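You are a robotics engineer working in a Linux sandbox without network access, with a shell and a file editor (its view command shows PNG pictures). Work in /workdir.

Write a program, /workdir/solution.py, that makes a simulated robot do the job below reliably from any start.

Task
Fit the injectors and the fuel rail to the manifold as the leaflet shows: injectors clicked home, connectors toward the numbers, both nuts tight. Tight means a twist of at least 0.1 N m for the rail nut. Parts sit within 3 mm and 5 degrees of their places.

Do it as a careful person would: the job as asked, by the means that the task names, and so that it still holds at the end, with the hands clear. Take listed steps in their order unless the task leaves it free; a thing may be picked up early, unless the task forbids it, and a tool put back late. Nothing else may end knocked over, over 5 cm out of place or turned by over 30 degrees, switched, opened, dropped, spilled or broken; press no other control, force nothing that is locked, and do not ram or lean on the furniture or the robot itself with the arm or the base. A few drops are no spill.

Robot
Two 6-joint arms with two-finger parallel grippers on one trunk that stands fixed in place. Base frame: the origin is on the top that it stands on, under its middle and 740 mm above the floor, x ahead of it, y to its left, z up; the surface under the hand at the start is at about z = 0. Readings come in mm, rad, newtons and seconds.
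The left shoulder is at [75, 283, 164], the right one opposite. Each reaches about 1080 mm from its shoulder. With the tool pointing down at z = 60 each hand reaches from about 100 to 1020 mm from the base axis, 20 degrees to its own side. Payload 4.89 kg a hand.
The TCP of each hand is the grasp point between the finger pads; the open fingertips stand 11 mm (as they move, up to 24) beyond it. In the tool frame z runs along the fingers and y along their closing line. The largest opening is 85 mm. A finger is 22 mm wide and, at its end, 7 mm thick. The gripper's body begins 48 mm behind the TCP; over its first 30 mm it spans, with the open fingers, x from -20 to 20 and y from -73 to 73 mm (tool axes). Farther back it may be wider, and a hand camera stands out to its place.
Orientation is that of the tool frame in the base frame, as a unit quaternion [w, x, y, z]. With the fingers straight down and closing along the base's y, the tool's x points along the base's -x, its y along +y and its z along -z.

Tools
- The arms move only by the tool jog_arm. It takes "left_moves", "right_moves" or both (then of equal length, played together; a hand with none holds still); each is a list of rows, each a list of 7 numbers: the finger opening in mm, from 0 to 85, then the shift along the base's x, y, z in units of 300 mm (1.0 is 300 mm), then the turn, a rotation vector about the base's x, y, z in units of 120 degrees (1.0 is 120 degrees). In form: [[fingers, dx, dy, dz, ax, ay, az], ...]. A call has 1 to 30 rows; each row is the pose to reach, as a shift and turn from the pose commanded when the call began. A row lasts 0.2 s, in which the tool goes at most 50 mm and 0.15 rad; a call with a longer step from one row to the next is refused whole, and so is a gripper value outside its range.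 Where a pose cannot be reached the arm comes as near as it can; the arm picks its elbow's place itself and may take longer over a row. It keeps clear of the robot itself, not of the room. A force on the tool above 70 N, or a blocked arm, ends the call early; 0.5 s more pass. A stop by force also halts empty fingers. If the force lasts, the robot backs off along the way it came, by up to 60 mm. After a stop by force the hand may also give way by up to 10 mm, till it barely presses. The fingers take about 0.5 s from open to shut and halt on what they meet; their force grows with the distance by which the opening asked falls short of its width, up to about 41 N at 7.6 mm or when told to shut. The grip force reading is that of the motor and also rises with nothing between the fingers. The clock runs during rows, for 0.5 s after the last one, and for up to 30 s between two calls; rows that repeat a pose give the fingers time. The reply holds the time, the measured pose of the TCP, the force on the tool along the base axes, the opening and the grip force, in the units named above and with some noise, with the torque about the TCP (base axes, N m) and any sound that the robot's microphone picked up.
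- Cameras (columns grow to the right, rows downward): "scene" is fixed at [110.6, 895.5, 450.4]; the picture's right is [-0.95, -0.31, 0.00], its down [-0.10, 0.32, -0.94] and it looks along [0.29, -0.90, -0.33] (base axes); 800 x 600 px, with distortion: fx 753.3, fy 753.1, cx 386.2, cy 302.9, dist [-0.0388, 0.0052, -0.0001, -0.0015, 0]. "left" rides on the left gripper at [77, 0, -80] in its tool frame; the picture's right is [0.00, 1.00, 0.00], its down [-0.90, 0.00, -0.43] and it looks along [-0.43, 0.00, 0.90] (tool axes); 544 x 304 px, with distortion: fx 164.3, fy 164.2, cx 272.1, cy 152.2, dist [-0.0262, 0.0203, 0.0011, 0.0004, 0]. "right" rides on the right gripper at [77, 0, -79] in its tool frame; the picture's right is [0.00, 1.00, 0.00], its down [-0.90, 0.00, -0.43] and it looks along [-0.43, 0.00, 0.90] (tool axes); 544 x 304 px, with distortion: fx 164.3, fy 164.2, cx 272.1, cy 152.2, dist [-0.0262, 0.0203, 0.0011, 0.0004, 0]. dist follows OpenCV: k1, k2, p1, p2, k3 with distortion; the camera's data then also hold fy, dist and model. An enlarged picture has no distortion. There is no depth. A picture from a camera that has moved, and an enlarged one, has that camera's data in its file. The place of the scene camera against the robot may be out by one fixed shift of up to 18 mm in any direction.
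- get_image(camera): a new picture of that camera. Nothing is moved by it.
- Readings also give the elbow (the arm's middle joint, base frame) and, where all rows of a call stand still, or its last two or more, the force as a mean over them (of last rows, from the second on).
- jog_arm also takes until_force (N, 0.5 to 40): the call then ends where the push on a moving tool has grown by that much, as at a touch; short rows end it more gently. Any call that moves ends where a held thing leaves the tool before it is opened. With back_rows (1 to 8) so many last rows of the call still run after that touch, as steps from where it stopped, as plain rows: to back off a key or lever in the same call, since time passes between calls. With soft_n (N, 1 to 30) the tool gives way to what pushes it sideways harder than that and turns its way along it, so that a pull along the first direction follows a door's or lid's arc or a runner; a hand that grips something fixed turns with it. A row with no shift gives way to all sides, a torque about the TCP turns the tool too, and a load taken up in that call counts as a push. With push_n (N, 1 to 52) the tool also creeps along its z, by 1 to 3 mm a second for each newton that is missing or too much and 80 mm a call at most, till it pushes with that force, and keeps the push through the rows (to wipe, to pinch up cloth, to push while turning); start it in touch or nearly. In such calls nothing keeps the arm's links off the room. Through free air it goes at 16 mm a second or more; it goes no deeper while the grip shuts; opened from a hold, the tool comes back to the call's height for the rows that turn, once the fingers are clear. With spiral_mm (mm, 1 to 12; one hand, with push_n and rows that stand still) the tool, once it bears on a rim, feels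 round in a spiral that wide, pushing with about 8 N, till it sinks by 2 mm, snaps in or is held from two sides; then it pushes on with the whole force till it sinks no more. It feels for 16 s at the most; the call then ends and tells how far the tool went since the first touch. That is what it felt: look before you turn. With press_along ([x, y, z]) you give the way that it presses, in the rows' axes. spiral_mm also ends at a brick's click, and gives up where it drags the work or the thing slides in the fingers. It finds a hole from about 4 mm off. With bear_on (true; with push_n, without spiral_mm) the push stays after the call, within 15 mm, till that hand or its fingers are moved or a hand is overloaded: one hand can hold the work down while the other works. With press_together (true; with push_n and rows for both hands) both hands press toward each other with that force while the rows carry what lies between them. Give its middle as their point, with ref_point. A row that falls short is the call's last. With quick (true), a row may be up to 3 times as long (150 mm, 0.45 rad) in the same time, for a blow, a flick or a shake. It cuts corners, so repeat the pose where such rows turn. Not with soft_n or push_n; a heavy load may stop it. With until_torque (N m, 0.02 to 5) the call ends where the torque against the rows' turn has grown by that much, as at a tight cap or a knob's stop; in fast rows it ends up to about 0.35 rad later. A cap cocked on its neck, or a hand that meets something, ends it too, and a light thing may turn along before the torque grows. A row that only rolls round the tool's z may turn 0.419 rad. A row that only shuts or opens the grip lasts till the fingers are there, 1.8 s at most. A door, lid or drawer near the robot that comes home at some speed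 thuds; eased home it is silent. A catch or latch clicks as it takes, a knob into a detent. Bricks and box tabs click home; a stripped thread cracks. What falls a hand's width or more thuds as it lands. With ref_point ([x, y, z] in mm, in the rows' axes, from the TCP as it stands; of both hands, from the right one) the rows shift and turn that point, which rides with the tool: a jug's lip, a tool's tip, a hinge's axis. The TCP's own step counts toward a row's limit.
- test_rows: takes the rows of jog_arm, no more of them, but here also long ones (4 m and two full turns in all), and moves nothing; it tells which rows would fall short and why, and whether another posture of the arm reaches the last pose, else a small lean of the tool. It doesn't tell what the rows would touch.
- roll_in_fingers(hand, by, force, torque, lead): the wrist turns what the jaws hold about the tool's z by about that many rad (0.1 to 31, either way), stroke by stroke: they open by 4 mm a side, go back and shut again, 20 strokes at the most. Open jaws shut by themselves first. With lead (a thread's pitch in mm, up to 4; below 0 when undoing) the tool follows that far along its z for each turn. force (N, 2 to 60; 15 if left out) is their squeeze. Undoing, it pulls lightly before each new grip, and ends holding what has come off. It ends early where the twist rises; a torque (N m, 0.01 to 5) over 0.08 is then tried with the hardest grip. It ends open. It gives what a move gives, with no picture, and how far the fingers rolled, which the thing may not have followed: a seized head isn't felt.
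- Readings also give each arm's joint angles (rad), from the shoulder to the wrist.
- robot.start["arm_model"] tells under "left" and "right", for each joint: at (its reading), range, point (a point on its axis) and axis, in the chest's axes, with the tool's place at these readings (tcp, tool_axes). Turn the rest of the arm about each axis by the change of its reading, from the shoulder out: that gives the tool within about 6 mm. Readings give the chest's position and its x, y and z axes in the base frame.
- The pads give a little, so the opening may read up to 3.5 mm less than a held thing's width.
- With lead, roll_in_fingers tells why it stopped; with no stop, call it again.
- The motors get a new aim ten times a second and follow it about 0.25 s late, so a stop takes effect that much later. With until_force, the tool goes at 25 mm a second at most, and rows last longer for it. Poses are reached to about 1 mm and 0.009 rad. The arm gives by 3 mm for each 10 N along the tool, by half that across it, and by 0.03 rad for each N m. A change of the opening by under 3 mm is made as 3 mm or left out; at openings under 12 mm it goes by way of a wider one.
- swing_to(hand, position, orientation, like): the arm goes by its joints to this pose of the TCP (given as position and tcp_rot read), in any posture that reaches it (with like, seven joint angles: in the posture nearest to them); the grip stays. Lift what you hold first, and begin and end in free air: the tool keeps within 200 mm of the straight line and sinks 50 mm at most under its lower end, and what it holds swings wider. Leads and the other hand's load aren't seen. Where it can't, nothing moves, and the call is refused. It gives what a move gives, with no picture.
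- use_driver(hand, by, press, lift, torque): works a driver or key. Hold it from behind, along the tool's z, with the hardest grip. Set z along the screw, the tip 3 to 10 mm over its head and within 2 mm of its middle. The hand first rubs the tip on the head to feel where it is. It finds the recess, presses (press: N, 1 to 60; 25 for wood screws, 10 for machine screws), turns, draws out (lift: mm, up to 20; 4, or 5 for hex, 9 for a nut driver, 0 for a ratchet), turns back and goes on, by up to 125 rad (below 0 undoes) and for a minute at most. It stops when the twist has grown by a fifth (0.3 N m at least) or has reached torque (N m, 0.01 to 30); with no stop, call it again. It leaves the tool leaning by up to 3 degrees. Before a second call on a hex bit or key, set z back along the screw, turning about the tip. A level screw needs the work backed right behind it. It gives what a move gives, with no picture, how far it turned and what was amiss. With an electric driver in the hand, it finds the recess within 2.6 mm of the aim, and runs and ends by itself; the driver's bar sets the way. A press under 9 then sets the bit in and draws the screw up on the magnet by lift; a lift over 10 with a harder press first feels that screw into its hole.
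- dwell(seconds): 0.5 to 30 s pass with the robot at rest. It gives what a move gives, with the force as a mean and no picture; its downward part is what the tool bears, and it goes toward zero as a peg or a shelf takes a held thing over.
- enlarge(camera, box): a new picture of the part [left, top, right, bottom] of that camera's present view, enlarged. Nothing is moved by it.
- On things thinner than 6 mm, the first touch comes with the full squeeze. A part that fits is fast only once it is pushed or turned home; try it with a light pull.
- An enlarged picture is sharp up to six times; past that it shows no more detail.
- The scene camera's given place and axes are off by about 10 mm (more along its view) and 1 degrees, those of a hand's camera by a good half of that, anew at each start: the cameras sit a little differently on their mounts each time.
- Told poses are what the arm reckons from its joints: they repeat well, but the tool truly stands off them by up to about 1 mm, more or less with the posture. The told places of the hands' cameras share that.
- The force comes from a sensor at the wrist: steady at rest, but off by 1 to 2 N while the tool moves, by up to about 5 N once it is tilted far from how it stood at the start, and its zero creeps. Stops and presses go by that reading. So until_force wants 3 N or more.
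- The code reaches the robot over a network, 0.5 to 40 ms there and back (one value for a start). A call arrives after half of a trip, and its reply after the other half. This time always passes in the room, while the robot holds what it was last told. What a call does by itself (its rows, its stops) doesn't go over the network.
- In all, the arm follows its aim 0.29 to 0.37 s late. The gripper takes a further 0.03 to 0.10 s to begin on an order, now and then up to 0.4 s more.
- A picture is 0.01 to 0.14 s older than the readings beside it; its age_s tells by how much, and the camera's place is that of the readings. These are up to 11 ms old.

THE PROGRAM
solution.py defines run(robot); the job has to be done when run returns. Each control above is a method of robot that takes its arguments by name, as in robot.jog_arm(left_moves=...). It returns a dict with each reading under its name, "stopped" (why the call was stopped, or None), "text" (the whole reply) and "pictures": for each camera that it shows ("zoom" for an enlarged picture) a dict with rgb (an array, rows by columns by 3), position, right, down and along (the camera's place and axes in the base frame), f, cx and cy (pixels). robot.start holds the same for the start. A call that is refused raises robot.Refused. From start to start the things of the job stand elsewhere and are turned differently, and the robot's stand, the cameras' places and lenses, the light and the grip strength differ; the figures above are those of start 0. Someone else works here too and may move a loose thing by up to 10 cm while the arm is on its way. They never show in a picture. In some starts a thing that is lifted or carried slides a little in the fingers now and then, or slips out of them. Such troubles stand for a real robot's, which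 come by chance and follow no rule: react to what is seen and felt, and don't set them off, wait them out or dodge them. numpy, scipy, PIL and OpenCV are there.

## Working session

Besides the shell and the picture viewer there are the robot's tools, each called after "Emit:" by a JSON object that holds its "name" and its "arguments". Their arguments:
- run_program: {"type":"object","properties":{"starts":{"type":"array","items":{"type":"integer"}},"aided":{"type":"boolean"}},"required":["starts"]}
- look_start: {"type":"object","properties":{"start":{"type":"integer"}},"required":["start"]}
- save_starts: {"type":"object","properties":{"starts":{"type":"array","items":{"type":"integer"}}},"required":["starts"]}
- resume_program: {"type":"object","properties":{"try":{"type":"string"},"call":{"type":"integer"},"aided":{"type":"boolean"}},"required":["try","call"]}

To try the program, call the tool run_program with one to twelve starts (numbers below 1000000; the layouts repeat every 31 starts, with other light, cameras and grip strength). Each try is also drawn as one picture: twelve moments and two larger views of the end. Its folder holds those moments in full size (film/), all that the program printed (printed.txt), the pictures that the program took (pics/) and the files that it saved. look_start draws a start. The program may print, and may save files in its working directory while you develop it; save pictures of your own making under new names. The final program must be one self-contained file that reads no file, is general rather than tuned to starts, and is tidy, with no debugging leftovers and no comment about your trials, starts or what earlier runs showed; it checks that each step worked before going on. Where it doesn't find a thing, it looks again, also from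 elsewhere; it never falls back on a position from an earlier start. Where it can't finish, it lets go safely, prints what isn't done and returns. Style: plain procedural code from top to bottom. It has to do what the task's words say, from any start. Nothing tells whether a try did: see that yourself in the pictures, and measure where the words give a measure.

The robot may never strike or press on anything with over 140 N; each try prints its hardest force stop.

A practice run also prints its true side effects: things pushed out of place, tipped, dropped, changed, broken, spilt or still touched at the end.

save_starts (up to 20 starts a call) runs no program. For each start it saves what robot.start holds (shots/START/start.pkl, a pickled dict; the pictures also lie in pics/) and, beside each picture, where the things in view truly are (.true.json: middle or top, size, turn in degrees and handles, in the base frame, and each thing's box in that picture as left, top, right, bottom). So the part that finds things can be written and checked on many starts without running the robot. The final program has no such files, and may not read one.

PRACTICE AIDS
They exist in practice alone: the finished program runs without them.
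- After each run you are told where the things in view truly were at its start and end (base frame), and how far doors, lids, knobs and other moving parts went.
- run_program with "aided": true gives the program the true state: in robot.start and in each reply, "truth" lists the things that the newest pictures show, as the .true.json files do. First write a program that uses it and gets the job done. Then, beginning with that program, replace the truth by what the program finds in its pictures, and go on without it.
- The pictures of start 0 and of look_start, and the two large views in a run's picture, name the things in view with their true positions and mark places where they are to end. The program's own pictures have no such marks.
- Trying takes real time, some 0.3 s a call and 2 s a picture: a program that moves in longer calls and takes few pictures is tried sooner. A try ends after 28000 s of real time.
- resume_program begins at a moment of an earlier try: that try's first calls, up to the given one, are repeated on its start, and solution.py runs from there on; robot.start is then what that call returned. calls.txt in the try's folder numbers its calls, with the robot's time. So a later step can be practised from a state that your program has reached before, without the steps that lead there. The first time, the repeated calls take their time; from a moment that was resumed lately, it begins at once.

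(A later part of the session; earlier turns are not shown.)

```bash
cd /workdir && wc -l src/*.py && cat src/10_shapes.py src/20_vision.py
```

```text
  201 src/10_shapes.py
  212 src/20_vision.py
  294 src/30_arms.py
  229 src/40_look.py
  243 src/45_parts.py
  259 src/50_picking.py
  109 src/52_fitting.py
   89 src/55_injectors.py
   15 src/60_rail.py
   68 src/65_nuts.py
   93 src/70_run.py
 1812 total
"""Fit four injectors, the fuel rail and its two nuts to the manifold.

Lengths are in mm, angles in rad. A pose is a 4 x 4 matrix in the base frame.
"""
import contextlib
import functools
import itertools

import cv2
import numpy as np
from scipy import fft
from scipy.ndimage import map_coordinates
from scipy.optimize import least_squares
from scipy.spatial import ConvexHull
from scipy.spatial.transform import Rotation

# ---------------------------------------------------------------- poses


def pose(at=(0, 0, 0), turn=(0, 0, 0)):
    """A pose from a position and a rotation vector or matrix."""
    result = np.eye(4)
    turn = np.asarray(turn, float)
    result[:3, :3] = turn if turn.ndim == 2 else cv2.Rodrigues(turn)[0]
    result[:3, 3] = at
    return result


def inverse(frame):
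    return pose(-frame[:3, :3].T @ frame[:3, 3], frame[:3, :3].T)


def place(frame, points):
    return np.asarray(points, float) @ frame[:3, :3].T + frame[:3, 3]


def shifted(frame, by):
    return pose(by) @ frame


def unit(vector):
    return vector / (np.linalg.norm(vector, axis=-1, keepdims=True) + 1e-12)


def turn_between(start, end):
    return Rotation.from_matrix(end[:3, :3] @ start[:3, :3].T).as_rotvec()


def gap(a, b):
    """Distance and angle between two poses."""
    return np.linalg.norm(a[:3, 3] - b[:3, 3]), np.linalg.norm(turn_between(a, b))


def heading(frame):
    return np.arctan2(frame[1, 0], frame[0, 0])


def level(x, y, yaw, z=0.0):
    return pose((x, y, z), (0, 0, yaw))


# ---------------------------------------------------------------- shapes: lists of convex pieces


def piece(points, cue="any"):
    """A convex piece; its cue tells by what its outline is known in a picture."""
    points = np.asarray(points, float)
    hull = ConvexHull(points)
    edges = []
    for a, others in enumerate(hull.neighbors):
        for corner, b in enumerate(others):
            normal_a, normal_b = hull.equations[a, :3], hull.equations[b, :3]
            if a < b and normal_a @ normal_b < 0.9999:
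                edges.append([*points[np.delete(hull.simplices[a], corner)], normal_a, normal_b])
    return {"points": points, "planes": np.unique(hull.equations.round(5), axis=0),
            "edges": np.array(edges), "cue": cue, "solid": True}


def box(xs, ys, zs, cue="any", frame=np.eye(4)):
    return piece(place(frame, list(itertools.product(xs, ys, zs))), cue)


def lathe(profile, cue="any", frame=np.eye(4), sides=20):
    """A round piece about z from pairs of height and radius."""
    angles = np.arange(sides) * 2 * np.pi / sides
    return piece(place(frame, [(r * np.cos(a), r * np.sin(a), z) for z, r in profile for a in angles]), cue)


def hole(x, y, z, radius, facing=1):
    """The rim of a hole in a level face."""
    rim = lathe([(z - facing, radius), (z, radius)], frame=pose((x, y, 0)))
    edges = rim["edges"][(abs(rim["edges"][:, :2, 2] - z) < 0.1).all(1)]
    edges[:, 2:] = [(0, 0, facing), (0, 0, -facing)]
    return dict(rim, edges=edges, solid=False)


ALONG_X = pose(turn=(0, np.pi / 2, 0))
ALONG_Y = pose(turn=(-np.pi / 2, 0, 0))

# Manifold: the origin is on the table under the middle of the bores, the numbers face along -x.
BORES = (114.0, 38.0, -38.0, -114.0)
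BORE_TOP = 52.0
STUDS = ((35.5, 76.0), (35.5, -76.0))
POST_TOP, STUD_TOP = 125.8, 146.6
MANIFOLD = [box((-30.2, 97.5), (-164.2, 164.2), (0, 8.2)), box((61.8, 72.3), (-146.8, 146.8), (8, 68.2))]
for y in BORES:
    MANIFOLD += [box((-15.8, 14), (y - 15.4, y + 15.4), (8, BORE_TOP - 0.4)), hole(0, y, BORE_TOP - 0.4, 8.6),
                 lathe([(14, 19), (82, 19)], frame=shifted(ALONG_X, (0, y, 32)))]
for x, y in STUDS:
    MANIFOLD += [lathe([(8, 9.1), (POST_TOP, 9.1)], frame=pose((x, y, 0))),
                 lathe([(POST_TOP, 3.8), (STUD_TOP, 3.8)], frame=pose((x, y, 0)))]
for x, y in itertools.product((-20.4, 84.4), (-155, 155)):
    MANIFOLD.append(lathe([(8, 5.6), (11.6, 5.6)], frame=pose((x, y, 0)), sides=12))

# Injector: z runs from the nozzle to the inlet, the connector points along x.
INJECTOR = [lathe([(-38, 4.9), (-36.8, 6), (-19.7, 6)]),
            lathe([(-19.7, 9.5), (-4.2, 9.5)]),
            lathe([(-4.2, 10), (15.5, 10), (19.8, 5.9)], "orange"),
            lathe([(19.8, 5.8), (35, 5.8), (37.5, 4.7)]),
            lathe([(-33, 6.05), (-32.3, 6.7), (-31.5, 6.9), (-30.7, 6.7), (-30, 6.05)], "green"),
            lathe([(29, 5.85), (29.7, 6.6), (30.5, 6.8), (31.3, 6.6), (32, 5.85)], "green"),
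            box((-18, 0), (-8, 8), (-5.2, 5.2), "orange", pose((22.1, 0, 9.4), (0, -0.36, 0)))]

# Rail: the origin is under the middle of its cups, the tabs point along x.
RAIL_TOP = 33.2
RAIL_ENDS = np.array([(0, -153.7, 24), (0, 143.3, 24)])
RAIL = [piece([(side * x, y, z) for side in (-1, 1) for y in (-140, 140)
               for x, z in ((7.8, 15), (9, 16.2), (9, 31.8), (7.8, 33))]),
        lathe([(-167.5, 4.4), (-140, 4.4)], "brass", shifted(ALONG_Y, (0, 0, 24)), 10),
        lathe([(140, 6.4), (146.6, 6.4)], "brass", shifted(ALONG_Y, (0, 0, 24)), 10)]
for y in BORES:
    RAIL.append(lathe([(0, 11.5), (15, 11.5)], None, pose((0, y, 0)), 12))
for x, y in STUDS:
    RAIL += [box((8, 48.8), (y - 12, y + 12), (30.5, RAIL_TOP)), hole(x, y, RAIL_TOP, 4.6)]

# Nut: the origin is under its flange, two corners lie on x.
NUT_TOP = 14.0
NUT = [lathe([(0, 9), (0.8, 9), (2.5, 6.5)], "brass"), lathe([(1, 7.5), (NUT_TOP, 7.5)], sides=6),
       hole(0, 0, NUT_TOP, 4.2), hole(0, 0, 0, 4.2, facing=-1)]

RACK = [box((-60, 60), (-60, 60), (0, 24))] + [hole(x, y, 24, 7.5) for x in (-36, 36) for y in (-36, 36)]

# Leaflet: the origin is under the middle of its front edge; the board leans back along x.
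LEAFLET = [piece([(x, y, z) for y in (-210, 210) for x, z in ((0, 9), (1, 0), (155, 263), (152, 265))]),
           piece([(x, y, z) for y in (-210, 210) for x, z in ((4, 0), (193, 0), (156, 260))], None)]

MAST = [lathe([(0, 54), (100, 54)], sides=12), box((-115, 78), (-29, 29), (95, 127)),
        lathe([(0, 24), (900, 24)], frame=pose((10, 0, 100), (0, -0.27, 0)), sides=8)]


def fingertip(opening):
    """How far the fingertips stand beyond the TCP."""
    return np.sqrt(57.15 ** 2 - (opening / 2 - 6) ** 2) - 32.9


@functools.lru_cache(None)
def gripper_shape(opening):
    half, tip = opening / 2, fingertip(opening)
    elbow = np.interp(opening, (0, 30, 85), (62, 68, 72))
    shape = [box((-20, 20), (-42, 42), (-98, -48)), lathe([(-190, 39), (-98, 39)], sides=10),
             box((37, 99), (-15, 15), (-125, -81))]
    for side in (-1, 1):
        shape += [box((-11, 11), (side * half, side * (half + 7)), (tip - 38, tip)),
                  box((-8, 8), (side * (half + 7), side * (half + 14)), (tip - 40, tip - 6)),
                  piece([(x, side * y, z) for width, y, z in
                         ((14, half + 1, tip - 39), (14, half + 14, tip - 37), (14, half + 33, tip - 44),
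                          (20, elbow, -70), (20, elbow, -90), (20, 8, -80), (20, half + 1, tip - 50))
                         for x in (-width, width)])]
    return shape


def cloud(shape, spacing=9.0):
    """Points along the edges of a shape."""
    points = [np.linspace(start, end, int(np.linalg.norm(end - start) / spacing) + 2)
              for part in shape if part["solid"] for start, end, _, _ in part["edges"]]
    points = np.concatenate(points)
    corners = np.concatenate([part["points"] for part in shape if part["solid"] and len(part["points"]) < 30] + [points[:1]])
    return np.vstack([corners, points[np.unique((points / spacing * 1.5).round(), axis=0, return_index=True)[1]]])


@functools.lru_cache(None)
def gripper_cloud(opening):
    shape = gripper_shape(opening)
    return np.vstack([cloud(shape), cloud(shape[3::3], 4.0)])


def distance_to(shape, frame, points, beyond=60.0):
    """How far points are from a shape at the least; exact enough only where that is less than beyond."""
    parts = [part for part in shape if part["solid"]]
    corners = np.concatenate([part["points"] for part in parts])
    local = place(inverse(frame), points)
    result = np.maximum(corners.min(0) - local, local - corners.max(0)).max(-1)
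    near = result < beyond
    if near.any():
        planes = np.concatenate([part["planes"] for part in parts]).astype(np.float32)
        firsts = np.cumsum([0] + [len(part["planes"]) for part in parts[:-1]])
        outside = planes[:, :3] @ local[near].T.astype(np.float32) + planes[:, 3:]
        result[near] = np.min([block.max(0) for block in np.split(outside, firsts[1:])], 0)
    return result


# ---------------------------------------------------------------- pictures

# For each hand, the true camera in the frame of the camera that the robot tells.
mounts = {"left": np.eye(4), "right": np.eye(4)}
NO_COVER = ([], np.zeros((0, 3)), np.zeros(0))


def make_view(picture, hand, cover):
    """A picture with its colour maps; cover is what may hide things in it, as for hidden()."""
    rgb = cv2.GaussianBlur(picture["rgb"].astype(np.float32), (0, 0), 0.8)
    red, green, blue = np.moveaxis(rgb / (rgb.sum(2, keepdims=True) + 25), 2, 0)
    orange = np.clip(np.minimum(red - green, (red - blue) / 1.6) / 0.2, 0, 1)
    maps = {"any": np.log(rgb + 25), "orange": orange[..., None],
            "green": np.clip((green - np.maximum(red, blue) + 0.02) / 0.12, 0, 1)[..., None],
            "brass": np.clip((np.minimum(red, green) - blue + 0.04) / 0.16, 0, 1)[..., None]}
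    u, _, vt = np.linalg.svd(np.array([picture["right"], picture["down"], picture["along"]], float).T)
    return {"maps": maps, "hand": hand, "cover": cover, "told": pose(picture["position"], u @ vt),
            "f": picture["f"], "centre": np.array([picture["cx"], picture["cy"]]),
            "size": np.array(rgb.shape[1::-1])}


def camera_of(view):
    return view["told"] @ mounts[view["hand"]]


def project(view, points, camera=None):
    local = place(inverse(camera_of(view) if camera is None else camera), points)
    return view["centre"] + view["f"] * local[..., :2] / np.maximum(local[..., 2:], 1e-3)


def on_level(view, pixels, height):
    """The points at this height that rows of pixels show."""
    camera = camera_of(view)
    rays = np.insert((pixels - view["centre"]) / view["f"], 2, 1, axis=1) @ camera[:3, :3].T
    return camera[:3, 3] + rays * (height - camera[2, 3]) / np.minimum(rays[:, 2:], -1e-3)


def sample(view, layer, points):
    """The values of a picture's layer where it shows the points."""
    return map_coordinates(layer, np.moveaxis(project(view, points)[..., ::-1], -1, 0), order=1)


def in_picture(view, pixels, border=2):
    return ((pixels > border) & (pixels < view["size"] - 1 - border)).all(-1)


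def behind(part, eye, points, margin):
    """Which points a piece, grown by the margin, hides from the eye."""
    planes = part["planes"]
    at_eye = planes[:, :3] @ eye + planes[:, 3] - margin
    at_end = points @ planes[:, :3].T + planes[:, 3] - margin
    cross = at_eye / np.where(at_eye == at_end, 1e-9, at_eye - at_end)
    enters = np.where((at_eye > 0) & (at_end <= 0), cross, 0).max(1)
    leaves = np.where((at_eye <= 0) & (at_end > 0), cross, 1).min(1)
    return (enters < leaves) & ~((at_eye > 0) & (at_end > 0)).any(1) & (at_eye > 0).any()


def hidden(cover, eye, points, margin=1.5):
    """Which points a cover hides from the eye. A cover is a list of shapes with poses, and balls with radii."""
    things, balls, radii = cover
    rays, balls = points - eye, balls - eye
    nearest = np.clip(rays @ balls.T / (rays * rays).sum(1, keepdims=True), 0, 1)[..., None] * rays[:, None]
    result = (np.linalg.norm(nearest - balls, axis=2) < radii).any(1)
    for shape, frame in things:
        local_eye, local = place(inverse(frame), eye), place(inverse(frame), points)
        for part in shape:
            if part["solid"]:
                result |= behind(part, local_eye, local, margin)
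    return result


def visible(view, points):
    seen = in_picture(view, project(view, points))
    seen[seen] = ~hidden(view["cover"], camera_of(view)[:3, 3], points[seen], 0.0)
    return seen


def outline(shape, frame, view, spacing=4.0):
    """The visible edge points of a shape in its own frame, with their pixels, outward normals and cues."""
    eye = place(inverse(frame), camera_of(view)[:3, 3])
    found = []
    for part in shape:
        if part["cue"] is None:
            continue
        start, end, normal_a, normal_b = np.moveaxis(part["edges"], 1, 0)
        facing_a, facing_b = (((eye - start) * n).sum(1) > 0 for n in (normal_a, normal_b))
        drawn, outward = facing_a != facing_b, normal_a + normal_b
        if part["cue"] == "any":
            drawn |= facing_a & facing_b & ((normal_a * normal_b).sum(1) < 0.3)
        elif part["cue"] != "brass":
            rims = facing_a & facing_b & (np.maximum(abs(normal_a[:, 2]), abs(normal_b[:, 2])) > 0.99)
            drawn, outward = drawn | rims, np.where(rims[:, None], outward * (0, 0, 1), outward)
        start, span, outward = start[drawn], (end - start)[drawn], outward[drawn]
        sight = start + span / 2 - eye
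        length = view["f"] * np.linalg.norm(np.cross(span, sight), axis=1) / (sight * sight).sum(1) + 1e-6
        ends = np.cumsum(length)
        walked = np.arange(spacing / 2, min(length.sum(), 4000), spacing)
        edge = np.searchsorted(ends, walked)
        points = start[edge] + span[edge] * (1 - (ends[edge] - walked) / length[edge])[:, None]
        seen = in_picture(view, project(view, place(frame, points)), 4)
        for other in shape:
            if other is not part and other["solid"]:
                seen &= ~behind(other, eye, points, -0.15)
                if other["cue"] == part["cue"] == "orange":
                    seen &= ~behind(other, eye, eye + (points - eye) * 2, 0.3)
        found.append((points[seen], unit(span[edge][seen]), outward[edge][seen], np.full(seen.sum(), part["cue"], "U6")))
    points, ways, outward, cues = (np.concatenate(column) for column in zip(*found))
    seen = ~hidden(view["cover"], camera_of(view)[:3, 3], place(frame, points))
    points, ways, outward, cues = points[seen], ways[seen], outward[seen], cues[seen]
    pixels, along, away = (project(view, place(frame, points + nudge * 0.1)) for nudge in (0, ways, outward))
    normals = unit(along - pixels)[:, ::-1] * (1, -1)
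    normals *= np.where(((away - pixels) * normals).sum(1) < 0, -1, 1)[:, None]
    return points, pixels, normals, cues


def seek_edges(view, pixels, normals, cues, reach):
    """Looks across each expected edge; gives the offsets of the edges found and their weights."""
    steps = np.arange(-reach - 1, reach + 1.01, 0.5)
    offsets, weights = np.zeros(len(pixels)), np.zeros(len(pixels))
    for cue in set(cues):
        own = cues == cue
        spots = pixels[own, None, None] + normals[own, None, None] * steps[:, None, None]
        spots = (spots + (normals[own, ::-1] * (1, -1))[:, None, None] * np.array([[-1.2], [0], [1.2]]))[..., ::-1]
        profile = np.stack([map_coordinates(layer, np.moveaxis(spots, -1, 0), order=1, mode="nearest").mean(2)
                            for layer in np.moveaxis(view["maps"][cue], 2, 0)], -1)
        fall = profile[:, :-2] - profile[:, 2:]
        strength = np.linalg.norm(fall, axis=2) if cue == "any" else fall[..., 0]
        before, middle, after = strength[:, :-2], strength[:, 1:-1], strength[:, 2:]
        peaks = np.where((middle >= before) & (middle > after), np.maximum(middle, 0), 0)
        best = (np.sqrt(peaks) * np.exp(-(steps[2:-2] / (1.3 * reach)) ** 2)).argmax(1)
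        pick = np.arange(len(best)), best
        bend = np.minimum(before[pick] - 2 * middle[pick] + after[pick], -1e-6)
        offsets[own] = steps[2:-2][best] + np.clip(0.25 * (before[pick] - after[pick]) / bend, -0.5, 0.5)
        weights[own] = np.clip((peaks[pick] - 0.025) / 0.08, 0, 1)
    return offsets, weights


ON_TABLE = np.array([30, 30, 1e-3, 1e-6, 1e-6, 0.5])
FREE = np.array([30, 30, 30, 0.5, 0.5, 0.5])
MOUNT_SPREAD = np.array([6, 6, 6, 0.015, 0.015, 0.015])
SLACK = 0.5


def fit(shape, frame, views, spread=FREE, reaches=(8, 5, 3, 2, 2), with_mount=False):
    """Moves a shape until its outline lies on the edges in the views.

    spread tells how far the pose may be off along and about the shape's own axes. Each camera may stand a
    little off its told place; with with_mount its mount is adjusted too. Gives the pose and the share of the
    outline that lies on an edge.
    """
    hand, first_mount = views[0]["hand"], mounts[views[0]["hand"]]
    spread = np.concatenate([spread, MOUNT_SPREAD if with_mount else np.full(6, 1e-9), np.full(2 * len(views), SLACK)])
    change, share = np.zeros(len(spread)), 0.0

    def misses(values, k, points, pixels, normals):
        mount = first_mount if with_mount else mounts[views[k]["hand"]]
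        camera = views[k]["told"] @ mount @ pose(values[6:9] + (*values[12 + 2 * k:14 + 2 * k], 0), values[9:12])
        return ((project(views[k], place(frame @ pose(values[:3], values[3:6]), points), camera) - pixels) * normals).sum(1)

    for reach in reaches:
        miss, found, slopes = [], [], []
        for k, view in enumerate(views):
            view = dict(view, told=view["told"] @ pose((*change[12 + 2 * k:14 + 2 * k], 0)))
            *match, cues = outline(shape, frame @ pose(change[:3], change[3:6]), view)
            offsets, weights = seek_edges(view, *match[1:], cues, reach)
            now = misses(change, k, *match)
            slopes.append(np.zeros((len(now), len(change))))
            for column in [*range(12 if with_mount else 6), 12 + 2 * k, 13 + 2 * k]:
                slopes[-1][:, column] = (misses(change + 1e-4 * (np.arange(len(change)) == column), k, *match) - now) / 1e-4
            miss.append(now - offsets)
            found.append(weights)
        miss, found, slopes = np.concatenate(miss), np.concatenate(found), np.vstack(slopes)
        if len(found) < 12:
            return frame, 0.0
        step = np.zeros(len(change))
        for width in reach * np.array([0.8, 0.5, 0.35, 0.35, 0.35]):
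            weight = found / (1 + ((miss + slopes @ step) / width) ** 2) ** 2 / 4
            step = -np.linalg.solve(slopes.T * weight @ slopes + np.diag(spread ** -2),
                                    slopes.T * weight @ miss + change / spread ** 2)
        change += step
        share = float(np.mean(found * (abs(miss + slopes @ step) < 0.65 * reach)))
        if with_mount:
            mounts[hand] = first_mount @ pose(change[6:9], change[9:12])
    return frame @ pose(change[:3], change[3:6]), share


def edge_field(layers, blur):
    """Edge directions as doubled angles, nearly free of contrast."""
    dx, dy = (cv2.Sobel(layers, cv2.CV_32F, *order).reshape(layers.shape) / 8 for order in ((1, 0), (0, 1)))
    field = np.stack([(dx * dx - dy * dy).sum(2), 2 * (dx * dy).sum(2)], -1)
    return cv2.GaussianBlur(field / ((dx * dx + dy * dy).sum(2, keepdims=True) + 0.04 ** 2), (0, 0), blur)


def slide(shape, frame, view, reach, turns=(0.0,)):
    """Tries shifts of a shape across the picture, at these turns about the vertical; gives the best pose."""
    camera = camera_of(view)
    scale = view["f"] / place(inverse(camera), frame[:3, 3])[2]
    span = int(reach * scale)
    field = np.pad(edge_field(view["maps"]["any"], 1.5), ((span, span), (span, span), (0, 0)))
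    best = (-np.inf, frame)
    for turn in turns:
        turned = pose(frame[:3, 3], pose(turn=(0, 0, turn))[:3, :3] @ frame[:3, :3])
        _, pixels, normals, _ = outline(shape, turned, view, 6)
        score = np.zeros((2 * span + 1, 2 * span + 1), np.float32)
        for (column, row), (nx, ny) in zip(pixels.round().astype(int), normals):
            score += field[row:row + 2 * span + 1, column:column + 2 * span + 1] @ np.float32([nx * nx - ny * ny, 2 * nx * ny])
        row, column = np.unravel_index(score.argmax(), score.shape)
        if score.max() > best[0]:
            best = (score.max(), shifted(turned, camera[:3, :2] @ [column - span, row - span] / scale))
    return best[1]
```

```bash
cd /workdir && cat src/30_arms.py src/40_look.py
```

```text
# ---------------------------------------------------------------- the arms and what is around them

HANDS = ("left", "right")
OTHER = {"left": "right", "right": "left"}
# The left arm is the mirror image of the right one.
MIRROR = {"left": np.array([1.0, -1.0, 1.0]), "right": np.ones(3)}
SHOULDER = np.array([60.0, -420.0, 164.0])
UPPER_ARM, FOREARM, SIDESTEP, WRIST, HAND = 425.0, 392.0, 134.0, 100.0, 242.0
LOWEST = np.array([-2.9, -1.6, 0.2, -1.1, 0.25, -2.99])
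HIGHEST = np.array([2.9, 1.9, 2.74, 4.7, 2.89, 2.99])
DOWNWARD = np.diag([-1.0, 1.0, -1.0])
DOWN = np.array([0.0, 0.0, -1.0])
UP = -DOWN
GIVE = 0.3      # how far the arm gives along the tool, for each newton

reading = {}    # the robot's newest readings
aims = {}       # the pose that each hand was last told
openings = {}   # the opening that each hand was last told
world = {}      # name: (shape, pose) of everything that stands or lies on the table
held = {}       # hand: (shape, pose in the tool frame)
leads = []      # poses near which a part has gone missing


class Trouble(Exception):
    """A step did not work."""


class Dropped(Exception):
    """A part has left the fingers."""


def tool_pose(hand):
    w, x, y, z = reading[hand + "_tcp_rot"]
    return pose(reading[hand + "_position"], Rotation.from_quat([x, y, z, w]).as_matrix())


def joints_of(hand):
    return np.delete(reading[hand + "_joint angles"], 2)


def width_of(hand):
    return int(np.clip(round(reading[hand + "_opening"]), 0, 85))


def forward(hand, joints):
    """For rows of joint angles: the tool poses, and the links as centres and radii of balls."""
    q = np.atleast_2d(joints).T
    ahead = np.stack([np.cos(q[0]), np.sin(q[0]), 0 * q[0]], 1)
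    side = np.cross(UP, ahead)
    pitch = q[1] + q[2] - q[3]
    turn = Rotation.from_euler("ZYX", np.stack([q[0], pitch, np.pi / 2 - q[4]], 1))
    axes = (turn * Rotation.from_rotvec(np.outer(q[5], DOWN))).as_matrix() @ DOWNWARD
    link, tool_z = turn.apply([1, 0, 0]), axes[:, :, 2]
    hub = SHOULDER + 0 * ahead
    root = hub + 138 * side
    elbow = root + UPPER_ARM * (np.sin(q[1])[:, None] * ahead + np.outer(np.cos(q[1]), UP))
    wrist1 = elbow - 131 * side + FOREARM * (np.sin(q[1] + q[2])[:, None] * ahead + np.outer(np.cos(q[1] + q[2]), UP))
    wrist2 = wrist1 + 127 * side
    wrist3 = wrist2 + WRIST * link
    limbs = [(hub - 160 * UP, hub - 160 * UP, 77, 1), (hub - 110 * UP, hub + 15 * UP, 62, 5), (hub, root + 20 * side, 62, 5),
             (root, elbow, 53, 13), (elbow + 20 * side, elbow - 125 * side, 61, 5), (elbow - 131 * side, wrist1, 43, 13),
             (wrist1 - 22 * side, wrist2, 44, 6), (wrist2 - 22 * link, wrist3, 44, 5),
             (wrist3 - 22 * tool_z, wrist3 + 50 * tool_z, 43, 3)]
    centres = np.concatenate([np.linspace(start, end, count, axis=1) for start, end, _, count in limbs], 1)
    tools = np.tile(np.eye(4), (len(ahead), 1, 1))
    tools[:, :3, :3] = axes * np.outer(MIRROR[hand], MIRROR[hand])
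    tools[:, :3, 3] = (wrist3 + HAND * tool_z) * MIRROR[hand]
    return tools, centres * MIRROR[hand], np.repeat([limb[2] for limb in limbs], [limb[3] for limb in limbs])


# The balls of forward() by the part of the arm.
UPPER, LOWER, MOVING, WRISTS = slice(0, 24), slice(29, 42), slice(11, None), slice(42, None)
# The robot keeps farther off its joints' housings than their size would ask.
HALO = np.repeat([12, 22, 20, 28, 8, 22, 20, 2, 12, 0], [1, 5, 5, 2, 9, 2, 5, 13, 6, 8])


def solve(hand, tools):
    """Joint angles for tool poses, in the arm's present kind of posture; a row of nan where there are none."""
    tools = np.reshape(tools, (-1, 4, 4))
    axes = tools[:, :3, :3] * np.outer(MIRROR[hand], MIRROR[hand])
    wrist = tools[:, :3, 3] * MIRROR[hand] - HAND * axes[:, :, 2] - SHOULDER
    with np.errstate(invalid="ignore"):
        reach = np.sqrt(wrist[:, 0] ** 2 + wrist[:, 1] ** 2 - SIDESTEP ** 2)
        swing = np.arctan2(wrist[:, 1], wrist[:, 0]) - np.arctan2(SIDESTEP, reach)
        rest = Rotation.from_rotvec(np.outer(np.nan_to_num(swing), DOWN)).as_matrix() @ axes @ DOWNWARD
        pitch = np.arctan2(rest[:, 0, 2], rest[:, 2, 2])
        ahead, up = reach - WRIST * np.cos(pitch), wrist[:, 2] + WRIST * np.sin(pitch)
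        elbow = np.arccos((ahead ** 2 + up ** 2 - UPPER_ARM ** 2 - FOREARM ** 2) / (2 * UPPER_ARM * FOREARM))
        lean = np.arctan2(ahead, up) - np.arctan2(FOREARM * np.sin(elbow), UPPER_ARM + FOREARM * np.cos(elbow))
        joints = np.stack([swing, lean, elbow, lean + elbow - pitch, np.arccos(-rest[:, 1, 2].clip(-1, 1)),
                           -np.arctan2(rest[:, 1, 0], rest[:, 1, 1])], 1)
        joints = (joints - LOWEST) % (2 * np.pi) + LOWEST
        joints[~(joints <= HIGHEST).all(1)] = np.nan
    return joints


def ball_gaps(points, radii, centres, sizes):
    """For each row of points, its least distance from a row of balls."""
    squares = (points ** 2).sum(-1)[:, :, None] + (centres ** 2).sum(-1)[:, None] - 2 * points @ np.swapaxes(centres, 1, 2)
    return (np.sqrt(np.maximum(squares, 0)) - np.reshape(radii, (-1, 1)) - sizes).min((1, 2))


def clearance(hand, joints, opening, skip=(), other=None, loads=None):
    """For rows of joint angles, the least room between the arm with its load and everything else.

    other gives the joints and the opening of the other arm, loads what the hands hold; both as now if left out.
    """
    loads = held if loads is None else loads
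    tools, centres, radii = forward(hand, joints)
    local = gripper_cloud(opening)
    margins = np.clip(-local[:, 2] / 20, 0, 5)
    if hand in loads:
        carried = place(loads[hand][1], cloud(loads[hand][0]))
        local, margins = np.vstack([local, carried]), np.append(margins, np.zeros(len(carried)))
    tips = local @ np.swapaxes(tools[:, :3, :3], 1, 2) + tools[:, None, :3, 3]
    points = np.concatenate([centres[:, MOVING], tips], 1)
    sizes = np.append(radii[MOVING] + 4, margins)
    other_joints, other_opening = other or (joints_of(OTHER[hand]), width_of(OTHER[hand]))
    other_tools, other_centres, _ = forward(OTHER[hand], other_joints)
    things = [thing for name, thing in world.items() if name not in skip]
    things.append((gripper_shape(other_opening), other_tools[0]))
    if OTHER[hand] in loads:
        things.append((loads[OTHER[hand]][0], other_tools[0] @ loads[OTHER[hand]][1]))
    room = [(points[..., 2] - sizes).min(1), (840 - abs(points[..., 1]) - sizes).min(1),
            (points[..., 0] + 450 - sizes).min(1)]
    room += [(distance_to(shape, frame, points, sizes + 20) - sizes).min(1) for shape, frame in things]
    radii = radii + HALO
    other_tips = place(other_tools[0], gripper_cloud(other_opening)[::3])[None]
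    room += [ball_gaps(points, np.append(radii[MOVING], margins), other_centres, radii) - 8,
             ball_gaps(centres, radii, other_tips, 8),
             ball_gaps(tips, margins, centres[:, UPPER], radii[UPPER]) - 5,
             ball_gaps(tips, margins, centres[:, LOWER], radii[LOWER]),
             ball_gaps(centres[:, WRISTS], radii[WRISTS], centres[:, :6], radii[:6]) - 5]
    return np.minimum(np.min(room, 0), 20.0)


def between(hand, start, end, step=18.0):
    """Joint angles from start to end, so that no part of the arm goes much over a step at a time."""
    rough = np.linspace(start, end, 6)
    tools, centres, _ = forward(hand, rough)
    spots = np.concatenate([centres, tools[:, None, :3, 3]], 1)
    spin = abs(end[5] - start[5]) * (170 if hand in held and held[hand][0] is RAIL else 100)
    length = np.linalg.norm(np.diff(spots, axis=0), axis=2).max(1).sum() + spin
    return np.linspace(start, end, int(length / step) + 2)


def route(hand, goal, opening):
    """A clear way through joint space from where the arm is, as a list of corners; None if there is none."""
    start = joints_of(hand)
    ends = np.array([start, goal])
    end_spots = forward(hand, ends)[0][:, :3, 3]
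    end_room = clearance(hand, ends, opening)

    def is_clear(a, b):
        way = between(hand, a, b)
        for part in (way[2::5], np.delete(way, np.s_[2::5], 0)):
            if len(part):
                away = np.linalg.norm(forward(hand, part)[0][:, None, :3, 3] - end_spots, axis=2)
                need = np.minimum((end_room - 1.5 + 0.15 * away).min(1), 15)
                if (clearance(hand, part, opening) < need).any():
                    return False
        return True

    if is_clear(start, goal):
        return [start, goal]
    chance = np.random.default_rng(0)
    trees = [[[start]], [[goal]]]
    for attempt in range(160):
        own, far = trees[attempt % 2], trees[1 - attempt % 2]
        if attempt < 8:
            branch = own[-1]
            corner = solve(hand, shifted(forward(hand, branch[-1])[0][0], UP * 70))[0]
        else:
            branch = own[chance.integers(len(own))]
            corner = branch[-1] + (far[0][0] - branch[-1]) * chance.uniform(0, 0.7, 6) + chance.normal(0, 0.1 + attempt / 400, 6)
            corner = corner.clip(LOWEST, HIGHEST)
        if np.isnan(corner).any() or clearance(hand, corner, opening)[0] < 15 or not is_clear(branch[-1], corner):
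            continue
        own.append(branch + [corner])
        for meeting in sorted(far, key=lambda way: np.linalg.norm(way[-1] - corner))[:3]:
            if is_clear(corner, meeting[-1]):
                way = own[-1] + meeting[::-1]
                return way if attempt % 2 == 0 else way[::-1]
    return None


# ---------------------------------------------------------------- moving


def note(reply):
    reading.update({key: value for key, value in reply.items() if key != "pictures"})
    return reply


def jog(robot, hand, poses, opening=None, **options):
    """One call through these tool poses; the opening stays as it was told unless one is given."""
    if opening is not None:
        openings[hand] = opening
    rows = [[float(value) for value in (openings[hand], *(goal[:3, 3] - aims[hand][:3, 3]) / 300,
                                        *turn_between(aims[hand], goal) / np.radians(120))] for goal in poses]
    reply = note(robot.jog_arm(**{hand + "_moves": rows}, **options))
    reached = tool_pose(hand)
    far, turned = gap(reached, poses[-1])
    if "push_n" in options:
        aims[hand] = reached @ pose((0, 0, GIVE * options["push_n"] + 2))
    elif reply["stopped"] or far > 2 or turned > 0.025:
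        aims[hand] = reached
    else:
        aims[hand] = blend(poses[-1], reached, 0.2)
    for holder in list(held):
        if reading[holder + "_opening"] < 5:
            leads.append(tool_pose(holder) @ held.pop(holder)[1])
            raise Dropped(f"the part has slipped out of the {holder} hand")
    return reply


def blend(start, end, share):
    return pose(start[:3, 3] + share * (end[:3, 3] - start[:3, 3]),
                pose(turn=share * turn_between(start, end))[:3, :3] @ start[:3, :3])


def line(start, end, step=20.0):
    far, turned = gap(start, end)
    count = int(max(far / step, turned / 0.1)) + 1
    return [blend(start, end, (k + 1) / count) for k in range(count)]


def follow(robot, hand, poses, opening=None, **options):
    """Goes through poses in as many calls as they need; raises Trouble where the hand doesn't get there."""
    while poses:
        count = 1
        while count < min(len(poses), 30) and gap(aims[hand], poses[count])[1] < 2.5:
            count += 1
        reply = jog(robot, hand, poses[:count], opening, **options)
        if not reply["stopped"] and 2 < gap(tool_pose(hand), poses[count - 1])[0] < 20:
            reply = jog(robot, hand, line(aims[hand], poses[count - 1]), opening, **options)
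        far, turned = gap(tool_pose(hand), poses[count - 1])
        if reply["stopped"] or far > 5 or turned > 0.05:
            raise Trouble(f"the {hand} hand stopped short: {reply['stopped']}")
        poses = poses[count:]


def straight(robot, hand, goal, opening=None, step=20.0, **options):
    follow(robot, hand, line(aims[hand], goal, step), opening, **options)


def travel(robot, hand, goal, opening=None):
    """Takes the hand to a pose by a clear way."""
    joints = solve(hand, goal)[0]
    if opening is not None and hand not in held:
        width = max(opening, width_of(hand))
    else:
        width = width_of(hand)
    corners = None if np.isnan(joints).any() else route(hand, joints, int(width))
    if corners is None:
        raise Trouble(f"no clear way for the {hand} arm")
    way = np.concatenate([between(hand, a, b, 6.0) for a, b in zip(corners, corners[1:])])
    tools = forward(hand, way)[0]
    tools[0], tools[-1] = aims[hand], goal
    poses, last = [], 0
    for k in range(1, len(way)):
        far, turned = gap(tools[last], tools[k])
        if k - 1 > last and (far > 46 or turned > 0.14 or abs(way[k] - way[last]).max() > 0.2):
            last = k - 1
            poses.append(tools[last])
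    follow(robot, hand, poses + [goal, goal], opening)


def set_fingers(robot, hand, opening, rows=2):
    aim = aims[hand]
    jog(robot, hand, [aim] * rows, opening)
    aims[hand] = aim


def parked(hand, swing=-0.7):
    """A compact posture above the table's side."""
    return np.array([swing, -0.35, 1.5, 1.15, np.pi / 2, 0.0])


def withdraw(robot, hand):
    """Takes a hand to its own side of the table's middle."""
    tools = np.array([level(240, -160 * MIRROR[hand][1], yaw, 240) @ pose(turn=DOWNWARD) for yaw in np.arange(8) * np.pi / 4])
    costs = np.nan_to_num(np.linalg.norm(solve(hand, tools) - joints_of(hand), axis=1), nan=99)
    travel(robot, hand, tools[costs.argmin()])


def park(robot, hand, swing=-0.7):
    joints = parked(hand, swing)
    if abs(joints_of(hand) - joints).max() > 0.05:
        try:
            travel(robot, hand, forward(hand, joints)[0][0])
        except Trouble:
            withdraw(robot, OTHER[hand])
            travel(robot, hand, forward(hand, joints)[0][0])
# ---------------------------------------------------------------- looking

lenses = {}     # hand: a whole view of its camera, with the camera's told place in the tool frame
manifolds = {}  # hand: the manifold's pose as that arm reckons it
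# The ray of the hand camera that looks are aimed along passes well clear of the fingers.
SIGHT = pose(turn=(0, -0.17, 0))


def camera_at(hand, tools):
    return tools @ lenses[hand]["in tool"] @ mounts[hand]


def corners(shape, frame, margin=0.0):
    """Points that enclose a shape with a margin."""
    points = np.concatenate([part["points"] for part in shape])
    points = points[ConvexHull(points).vertices]
    return (place(frame, points)[:, None] + margin * np.vstack([np.eye(3), -np.eye(3)])).reshape(-1, 3)


def cover_of(skip, **postures):
    """Both arms, in these postures or as they stand, and all things but those named in skip."""
    things, balls = [thing for name, thing in world.items() if name not in skip and name != "unknown"], []
    for hand in HANDS:
        tools, centres, radii = forward(hand, postures.get(hand, joints_of(hand)))
        things.append((gripper_shape(width_of(hand)), tools[0] if hand in postures else tool_pose(hand)))
        balls.append(centres[0])
    return things, np.vstack(balls), np.tile(radii, 2)


def snap(robot, hand, points, skip=()):
    """An enlarged picture of these points from where the hand is. Things named in skip hide nothing."""
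    size = lenses[hand]["size"]
    pixels = project(lenses[hand], points, camera_at(hand, tool_pose(hand))).clip(0, size)
    low, high = pixels.min(0), pixels.max(0)
    half = size / 2 * np.clip(((high - low) / size).max(), 1 / 6, 1)
    middle = np.clip((low + high) / 2, half, size - half)
    reply = robot.enlarge(camera=hand, box=[float(value) for value in (*(middle - half), *(middle + half))])
    return make_view(reply["pictures"]["zoom"], hand, cover_of(skip))


def slant(toward, angle):
    """A direction that leans from straight down by an angle, toward a heading."""
    return np.array([np.sin(angle) * np.cos(toward), np.sin(angle) * np.sin(toward), -np.cos(angle)])


def ring(angle, count=8):
    return [slant(2 * np.pi * k / count, angle) for k in range(count)]


def vantages(hand, points, distance, directions, skip=(), yaws=np.arange(12) * np.pi / 6, prefer=1.5):
    """Tool poses that see the points along one of the directions: the handy ones with a free view first.

    prefer tells how much the first direction is preferred.
    """
    middle = (points.min(0) + points.max(0)) / 2
    camera = camera_at(hand, np.eye(4))[:3, 3]
    tools, costs = [], []
    for direction in directions:
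        lean = np.cross(DOWN, direction)
        lean = pose(turn=unit(lean) * np.arccos(np.clip(DOWN @ direction, -1, 1)))
        for yaw in yaws:
            axes = (lean @ level(0, 0, yaw) @ pose(turn=DOWNWARD) @ inverse(SIGHT))[:3, :3]
            tools.append(pose(middle - direction * distance - axes @ camera, axes))
            costs.append(prefer * np.linalg.norm(direction - directions[0]))
    tools, joints = np.array(tools), solve(hand, tools)
    costs = np.array(costs) + 0.5 * np.linalg.norm((joints - joints_of(hand)) * (1.5, 1, 1, 0.7, 0.7, 0.5), axis=1)
    usable = np.flatnonzero(~np.isnan(costs))
    usable = usable[np.argsort(costs[usable])][:48]
    if len(usable):
        usable = usable[clearance(hand, joints[usable], max(width_of(hand), 60)) >= 15]
    spots = points[:: max(1, len(points) // 24)]
    for k in usable:
        blocked = hidden(cover_of(skip, **{hand: joints[k]}), camera_at(hand, tools[k])[:3, 3], spots, 0.0)
        across = place(inverse(tools[k] @ pose(camera) @ SIGHT), spots)
        costs[k] += 5 * np.mean(blocked | (abs(across[:, 0] / across[:, 2]) > 0.5))
    return [tools[k] for k in usable[np.argsort(costs[usable])]]


def move_to_see(robot, hand, points, distance, directions, skip=(), **choice):
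    for tool in vantages(hand, points, distance, directions, skip, **choice)[:4]:
        try:
            return travel(robot, hand, tool, 60)
        except Trouble:
            continue
    raise Trouble(f"the {hand} hand finds no place to look from")


def look(robot, hand, points, distance, directions, margin=0.0, skip=(), **choice):
    """Goes where the points are seen well and takes their picture."""
    move_to_see(robot, hand, points, distance, directions, skip, **choice)
    return snap(robot, hand, (points[:, None] + margin * np.vstack([np.eye(3), -np.eye(3)])).reshape(-1, 3), skip)


# ---------------------------------------------------------------- finding things

TABLE = ((-50.0, 800.0), (-720.0, 720.0))
CELL = 3.0
GRID = [np.arange(low - 60, high + 60, CELL) for low, high in TABLE]
ROUGH = np.array([30, 30, 30, 0.02, 0.02, 0.5])


def plan_view(views, height):
    """The edges of the views, merged into one map of the table at this height."""
    grid = np.stack([*np.meshgrid(*GRID, indexing="ij"), np.full((len(GRID[0]), len(GRID[1])), height)], -1)
    total, count = 0, 0
    for view in views:
        pixels, coarse = project(view, grid).astype(np.float32), grid[::4, ::4]
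        seen = visible(view, coarse.reshape(-1, 3)).reshape(coarse.shape[:2]).astype(np.float32)
        seen = cv2.resize(seen, grid.shape[1::-1]) * in_picture(view, pixels)
        field = edge_field(cv2.remap(view["maps"]["any"], pixels, None, cv2.INTER_LINEAR, borderMode=cv2.BORDER_REPLICATE), 1.0)
        total, count = total + (1j * field[..., 1] - field[..., 0]) * seen, count + seen
    return total / np.maximum(count, 1)


def search(shape, views, heights, yaws, spread=ON_TABLE):
    """Finds a shape anywhere on the table by its level edges at these heights; gives its pose and the share seen."""
    size = [fft.next_fast_len(len(axis)) for axis in GRID]
    above = dict(views[0], told=pose((0, 0, 9000), np.diag([1, -1, -1])) @ inverse(mounts[views[0]["hand"]]),
                 f=9000.0, centre=np.full(2, 500), size=np.full(2, 1000), cover=NO_COVER)
    points, _, normals, _ = outline(shape, np.eye(4), above, CELL)
    layers = []
    for height in heights:
        own = abs(points[:, 2] - height) < 5
        layers.append((fft.fft2(plan_view(views, height), size).astype(np.complex64),
                       points[own, :2] @ (1, 1j), (normals[own] @ (1, -1j)) ** 2))
    peaks = []
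    for yaw in yaws:
        total = 0
        for spectrum, spots, ways in layers:
            stencil, spots = np.zeros(size, np.complex64), spots * np.exp(1j * yaw) / CELL
            stencil[spots.real.round().astype(int), spots.imag.round().astype(int)] = ways * np.exp(2j * yaw)
            total = total + spectrum * fft.fft2(stencil).conj()
        score = fft.ifft2(total).real[:len(GRID[0]), :len(GRID[1])]
        score *= np.outer(*((axis + span.min() > low - 20) & (axis + span.max() < high + 20)
                            for axis, span, (low, high) in zip(GRID, place(level(0, 0, yaw), points).T, TABLE)))
        for _ in range(3):
            row, column = np.unravel_index(score.argmax(), score.shape)
            peaks.append((score[row, column], level(GRID[0][row], GRID[1][column], yaw)))
            score[max(row - 12, 0):row + 13, max(column - 12, 0):column + 13] = 0
    guesses, fits = [], []
    for _, guess in sorted(peaks, key=lambda peak: -peak[0]):
        if len(guesses) == 7 or any((np.array(gap(guess, other)) < (36, 0.2)).all() for other in guesses):
            continue
        guesses.append(guess)
        showing = [view for view in views if visible(view, corners(shape, guess, 3)).any()]
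        if showing:
            frame, share = fit(shape, guess, showing, spread, (5, 4, 3, 2))
            fits.append((share * sum(len(outline(shape, frame, view)[0]) for view in showing), share, frame))
    _, share, frame = max(fits, key=lambda found: found[0], default=(0, 0.0, np.eye(4)))
    return flatten(frame), share


def flatten(frame):
    return level(frame[0, 3], frame[1, 3], heading(frame))


def patch(x, y, half_x, half_y):
    return np.array([(x + dx, y + dy, 0.0) for dx in np.linspace(-half_x, half_x, 4) for dy in np.linspace(-half_y, half_y, 5)])


def calibrate(robot, hand):
    """Finds how the hand's camera sits on its mount, and the manifold's pose, from several sides of the manifold."""
    manifold = world["manifold"][1]
    outward = np.pi / 2 if hand == "left" else -np.pi / 2
    views, seen = [], []
    for yaw, toward, angle, distance in ((0, 0, 0, 330), (0, 0, 0.45, 260), (0.8, outward + np.pi, 0.3, 300),
                                         (1.55, np.pi, 0.2, 330), (-0.8, np.pi, 0.35, 300), (-1.55, outward + np.pi, 0.3, 330)):
        directions = [slant(toward, angle), slant(toward, angle / 2)] + ring(0.3)
        view = look(robot, hand, corners(MANIFOLD, manifold), distance, directions, 15, ("manifold",),
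                    yaws=heading(manifold) + yaw + np.array([0, 0.2, -0.2]))
        turns = (0,) if views else np.radians([-3, -1.5, 0, 1.5, 3])
        guesses = [slide(MANIFOLD, shifted(manifold, UP * rise), view, 28, turns) for rise in ((0,) if views else (-14, 0, 14))]
        found, share = max((fit(MANIFOLD, guess, [view], ROUGH) for guess in guesses), key=lambda result: result[1])
        if share < 0.4:
            continue
        views.append(view)
        seen.append(place(inverse(camera_of(view)) @ found, corners(MANIFOLD[:1], np.eye(4))))

        def misses(values):
            mount, frame = pose(values[:3], values[3:6]), level(*values[6:])
            return np.concatenate([values[:6] / MOUNT_SPREAD] + [
                (place(one["told"] @ mount, points) - corners(MANIFOLD[:1], frame)).ravel() / 4 for one, points in zip(views, seen)])

        values = least_squares(misses, [0, 0, 0, 0, 0, 0, *manifold[:2, 3], heading(manifold)]).x
        mounts[hand], manifold = pose(values[:3], values[3:6]), level(*values[6:])
    if len(views) < 4:
        raise Trouble("the manifold isn't seen well enough")
    manifold, _ = fit(MANIFOLD, manifold, views, ON_TABLE, (4, 3, 2, 2), with_mount=True)
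    manifolds[hand] = flatten(manifold)
    world["manifold"] = (MANIFOLD, manifolds[hand])


def find_manifold(robot):
    for hand, y in (("left", 100), ("right", -100), ("left", 300), ("right", -300)):
        park(robot, OTHER[hand])
        view = look(robot, hand, patch(350, y, 170, 400), 520, [DOWN] + ring(0.25))
        found, share = search(MANIFOLD, [view], (8, 52, 68), np.radians(np.arange(0, 360, 4)), ROUGH)
        if share > 0.4:
            world["manifold"] = (MANIFOLD, found)
            return
    raise Trouble("the manifold isn't found")


def find_leaflet(robot):
    """The leaflet stands beyond the manifold and faces the robot. Gives the view that shows it."""
    for hand, y in (("left", 120), ("right", -50), ("left", 300)):
        park(robot, OTHER[hand])
        view = look(robot, hand, patch(600, y, 120, 420), 560, [slant(0, 0.3)] + ring(0.4))
        found, share = search(LEAFLET, [view], range(9, 170, 20), np.radians(np.arange(-45, 46, 2)), ROUGH)
        if share > 0.6:
            world["leaflet"] = (LEAFLET, found)
            world.pop("unknown", None)
            return view
    raise Trouble("the leaflet isn't found")


def wake(robot):
    """Takes the first readings and lifts both hands above everything."""
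    note(robot.start)
    world.update(mast=(MAST, np.eye(4)), unknown=([box((300, 900), TABLE[1], (0, 280))], np.eye(4)))
    for hand in HANDS:
        aims[hand], openings[hand] = tool_pose(hand), 85
        lenses[hand] = make_view(robot.start["pictures"][hand], hand, NO_COVER)
        lenses[hand]["in tool"] = inverse(tool_pose(hand)) @ lenses[hand]["told"]
    for hand in HANDS:
        if aims[hand][2, 3] < 350:
            straight(robot, hand, shifted(aims[hand], UP * (350 - aims[hand][2, 3])), step=40)
```

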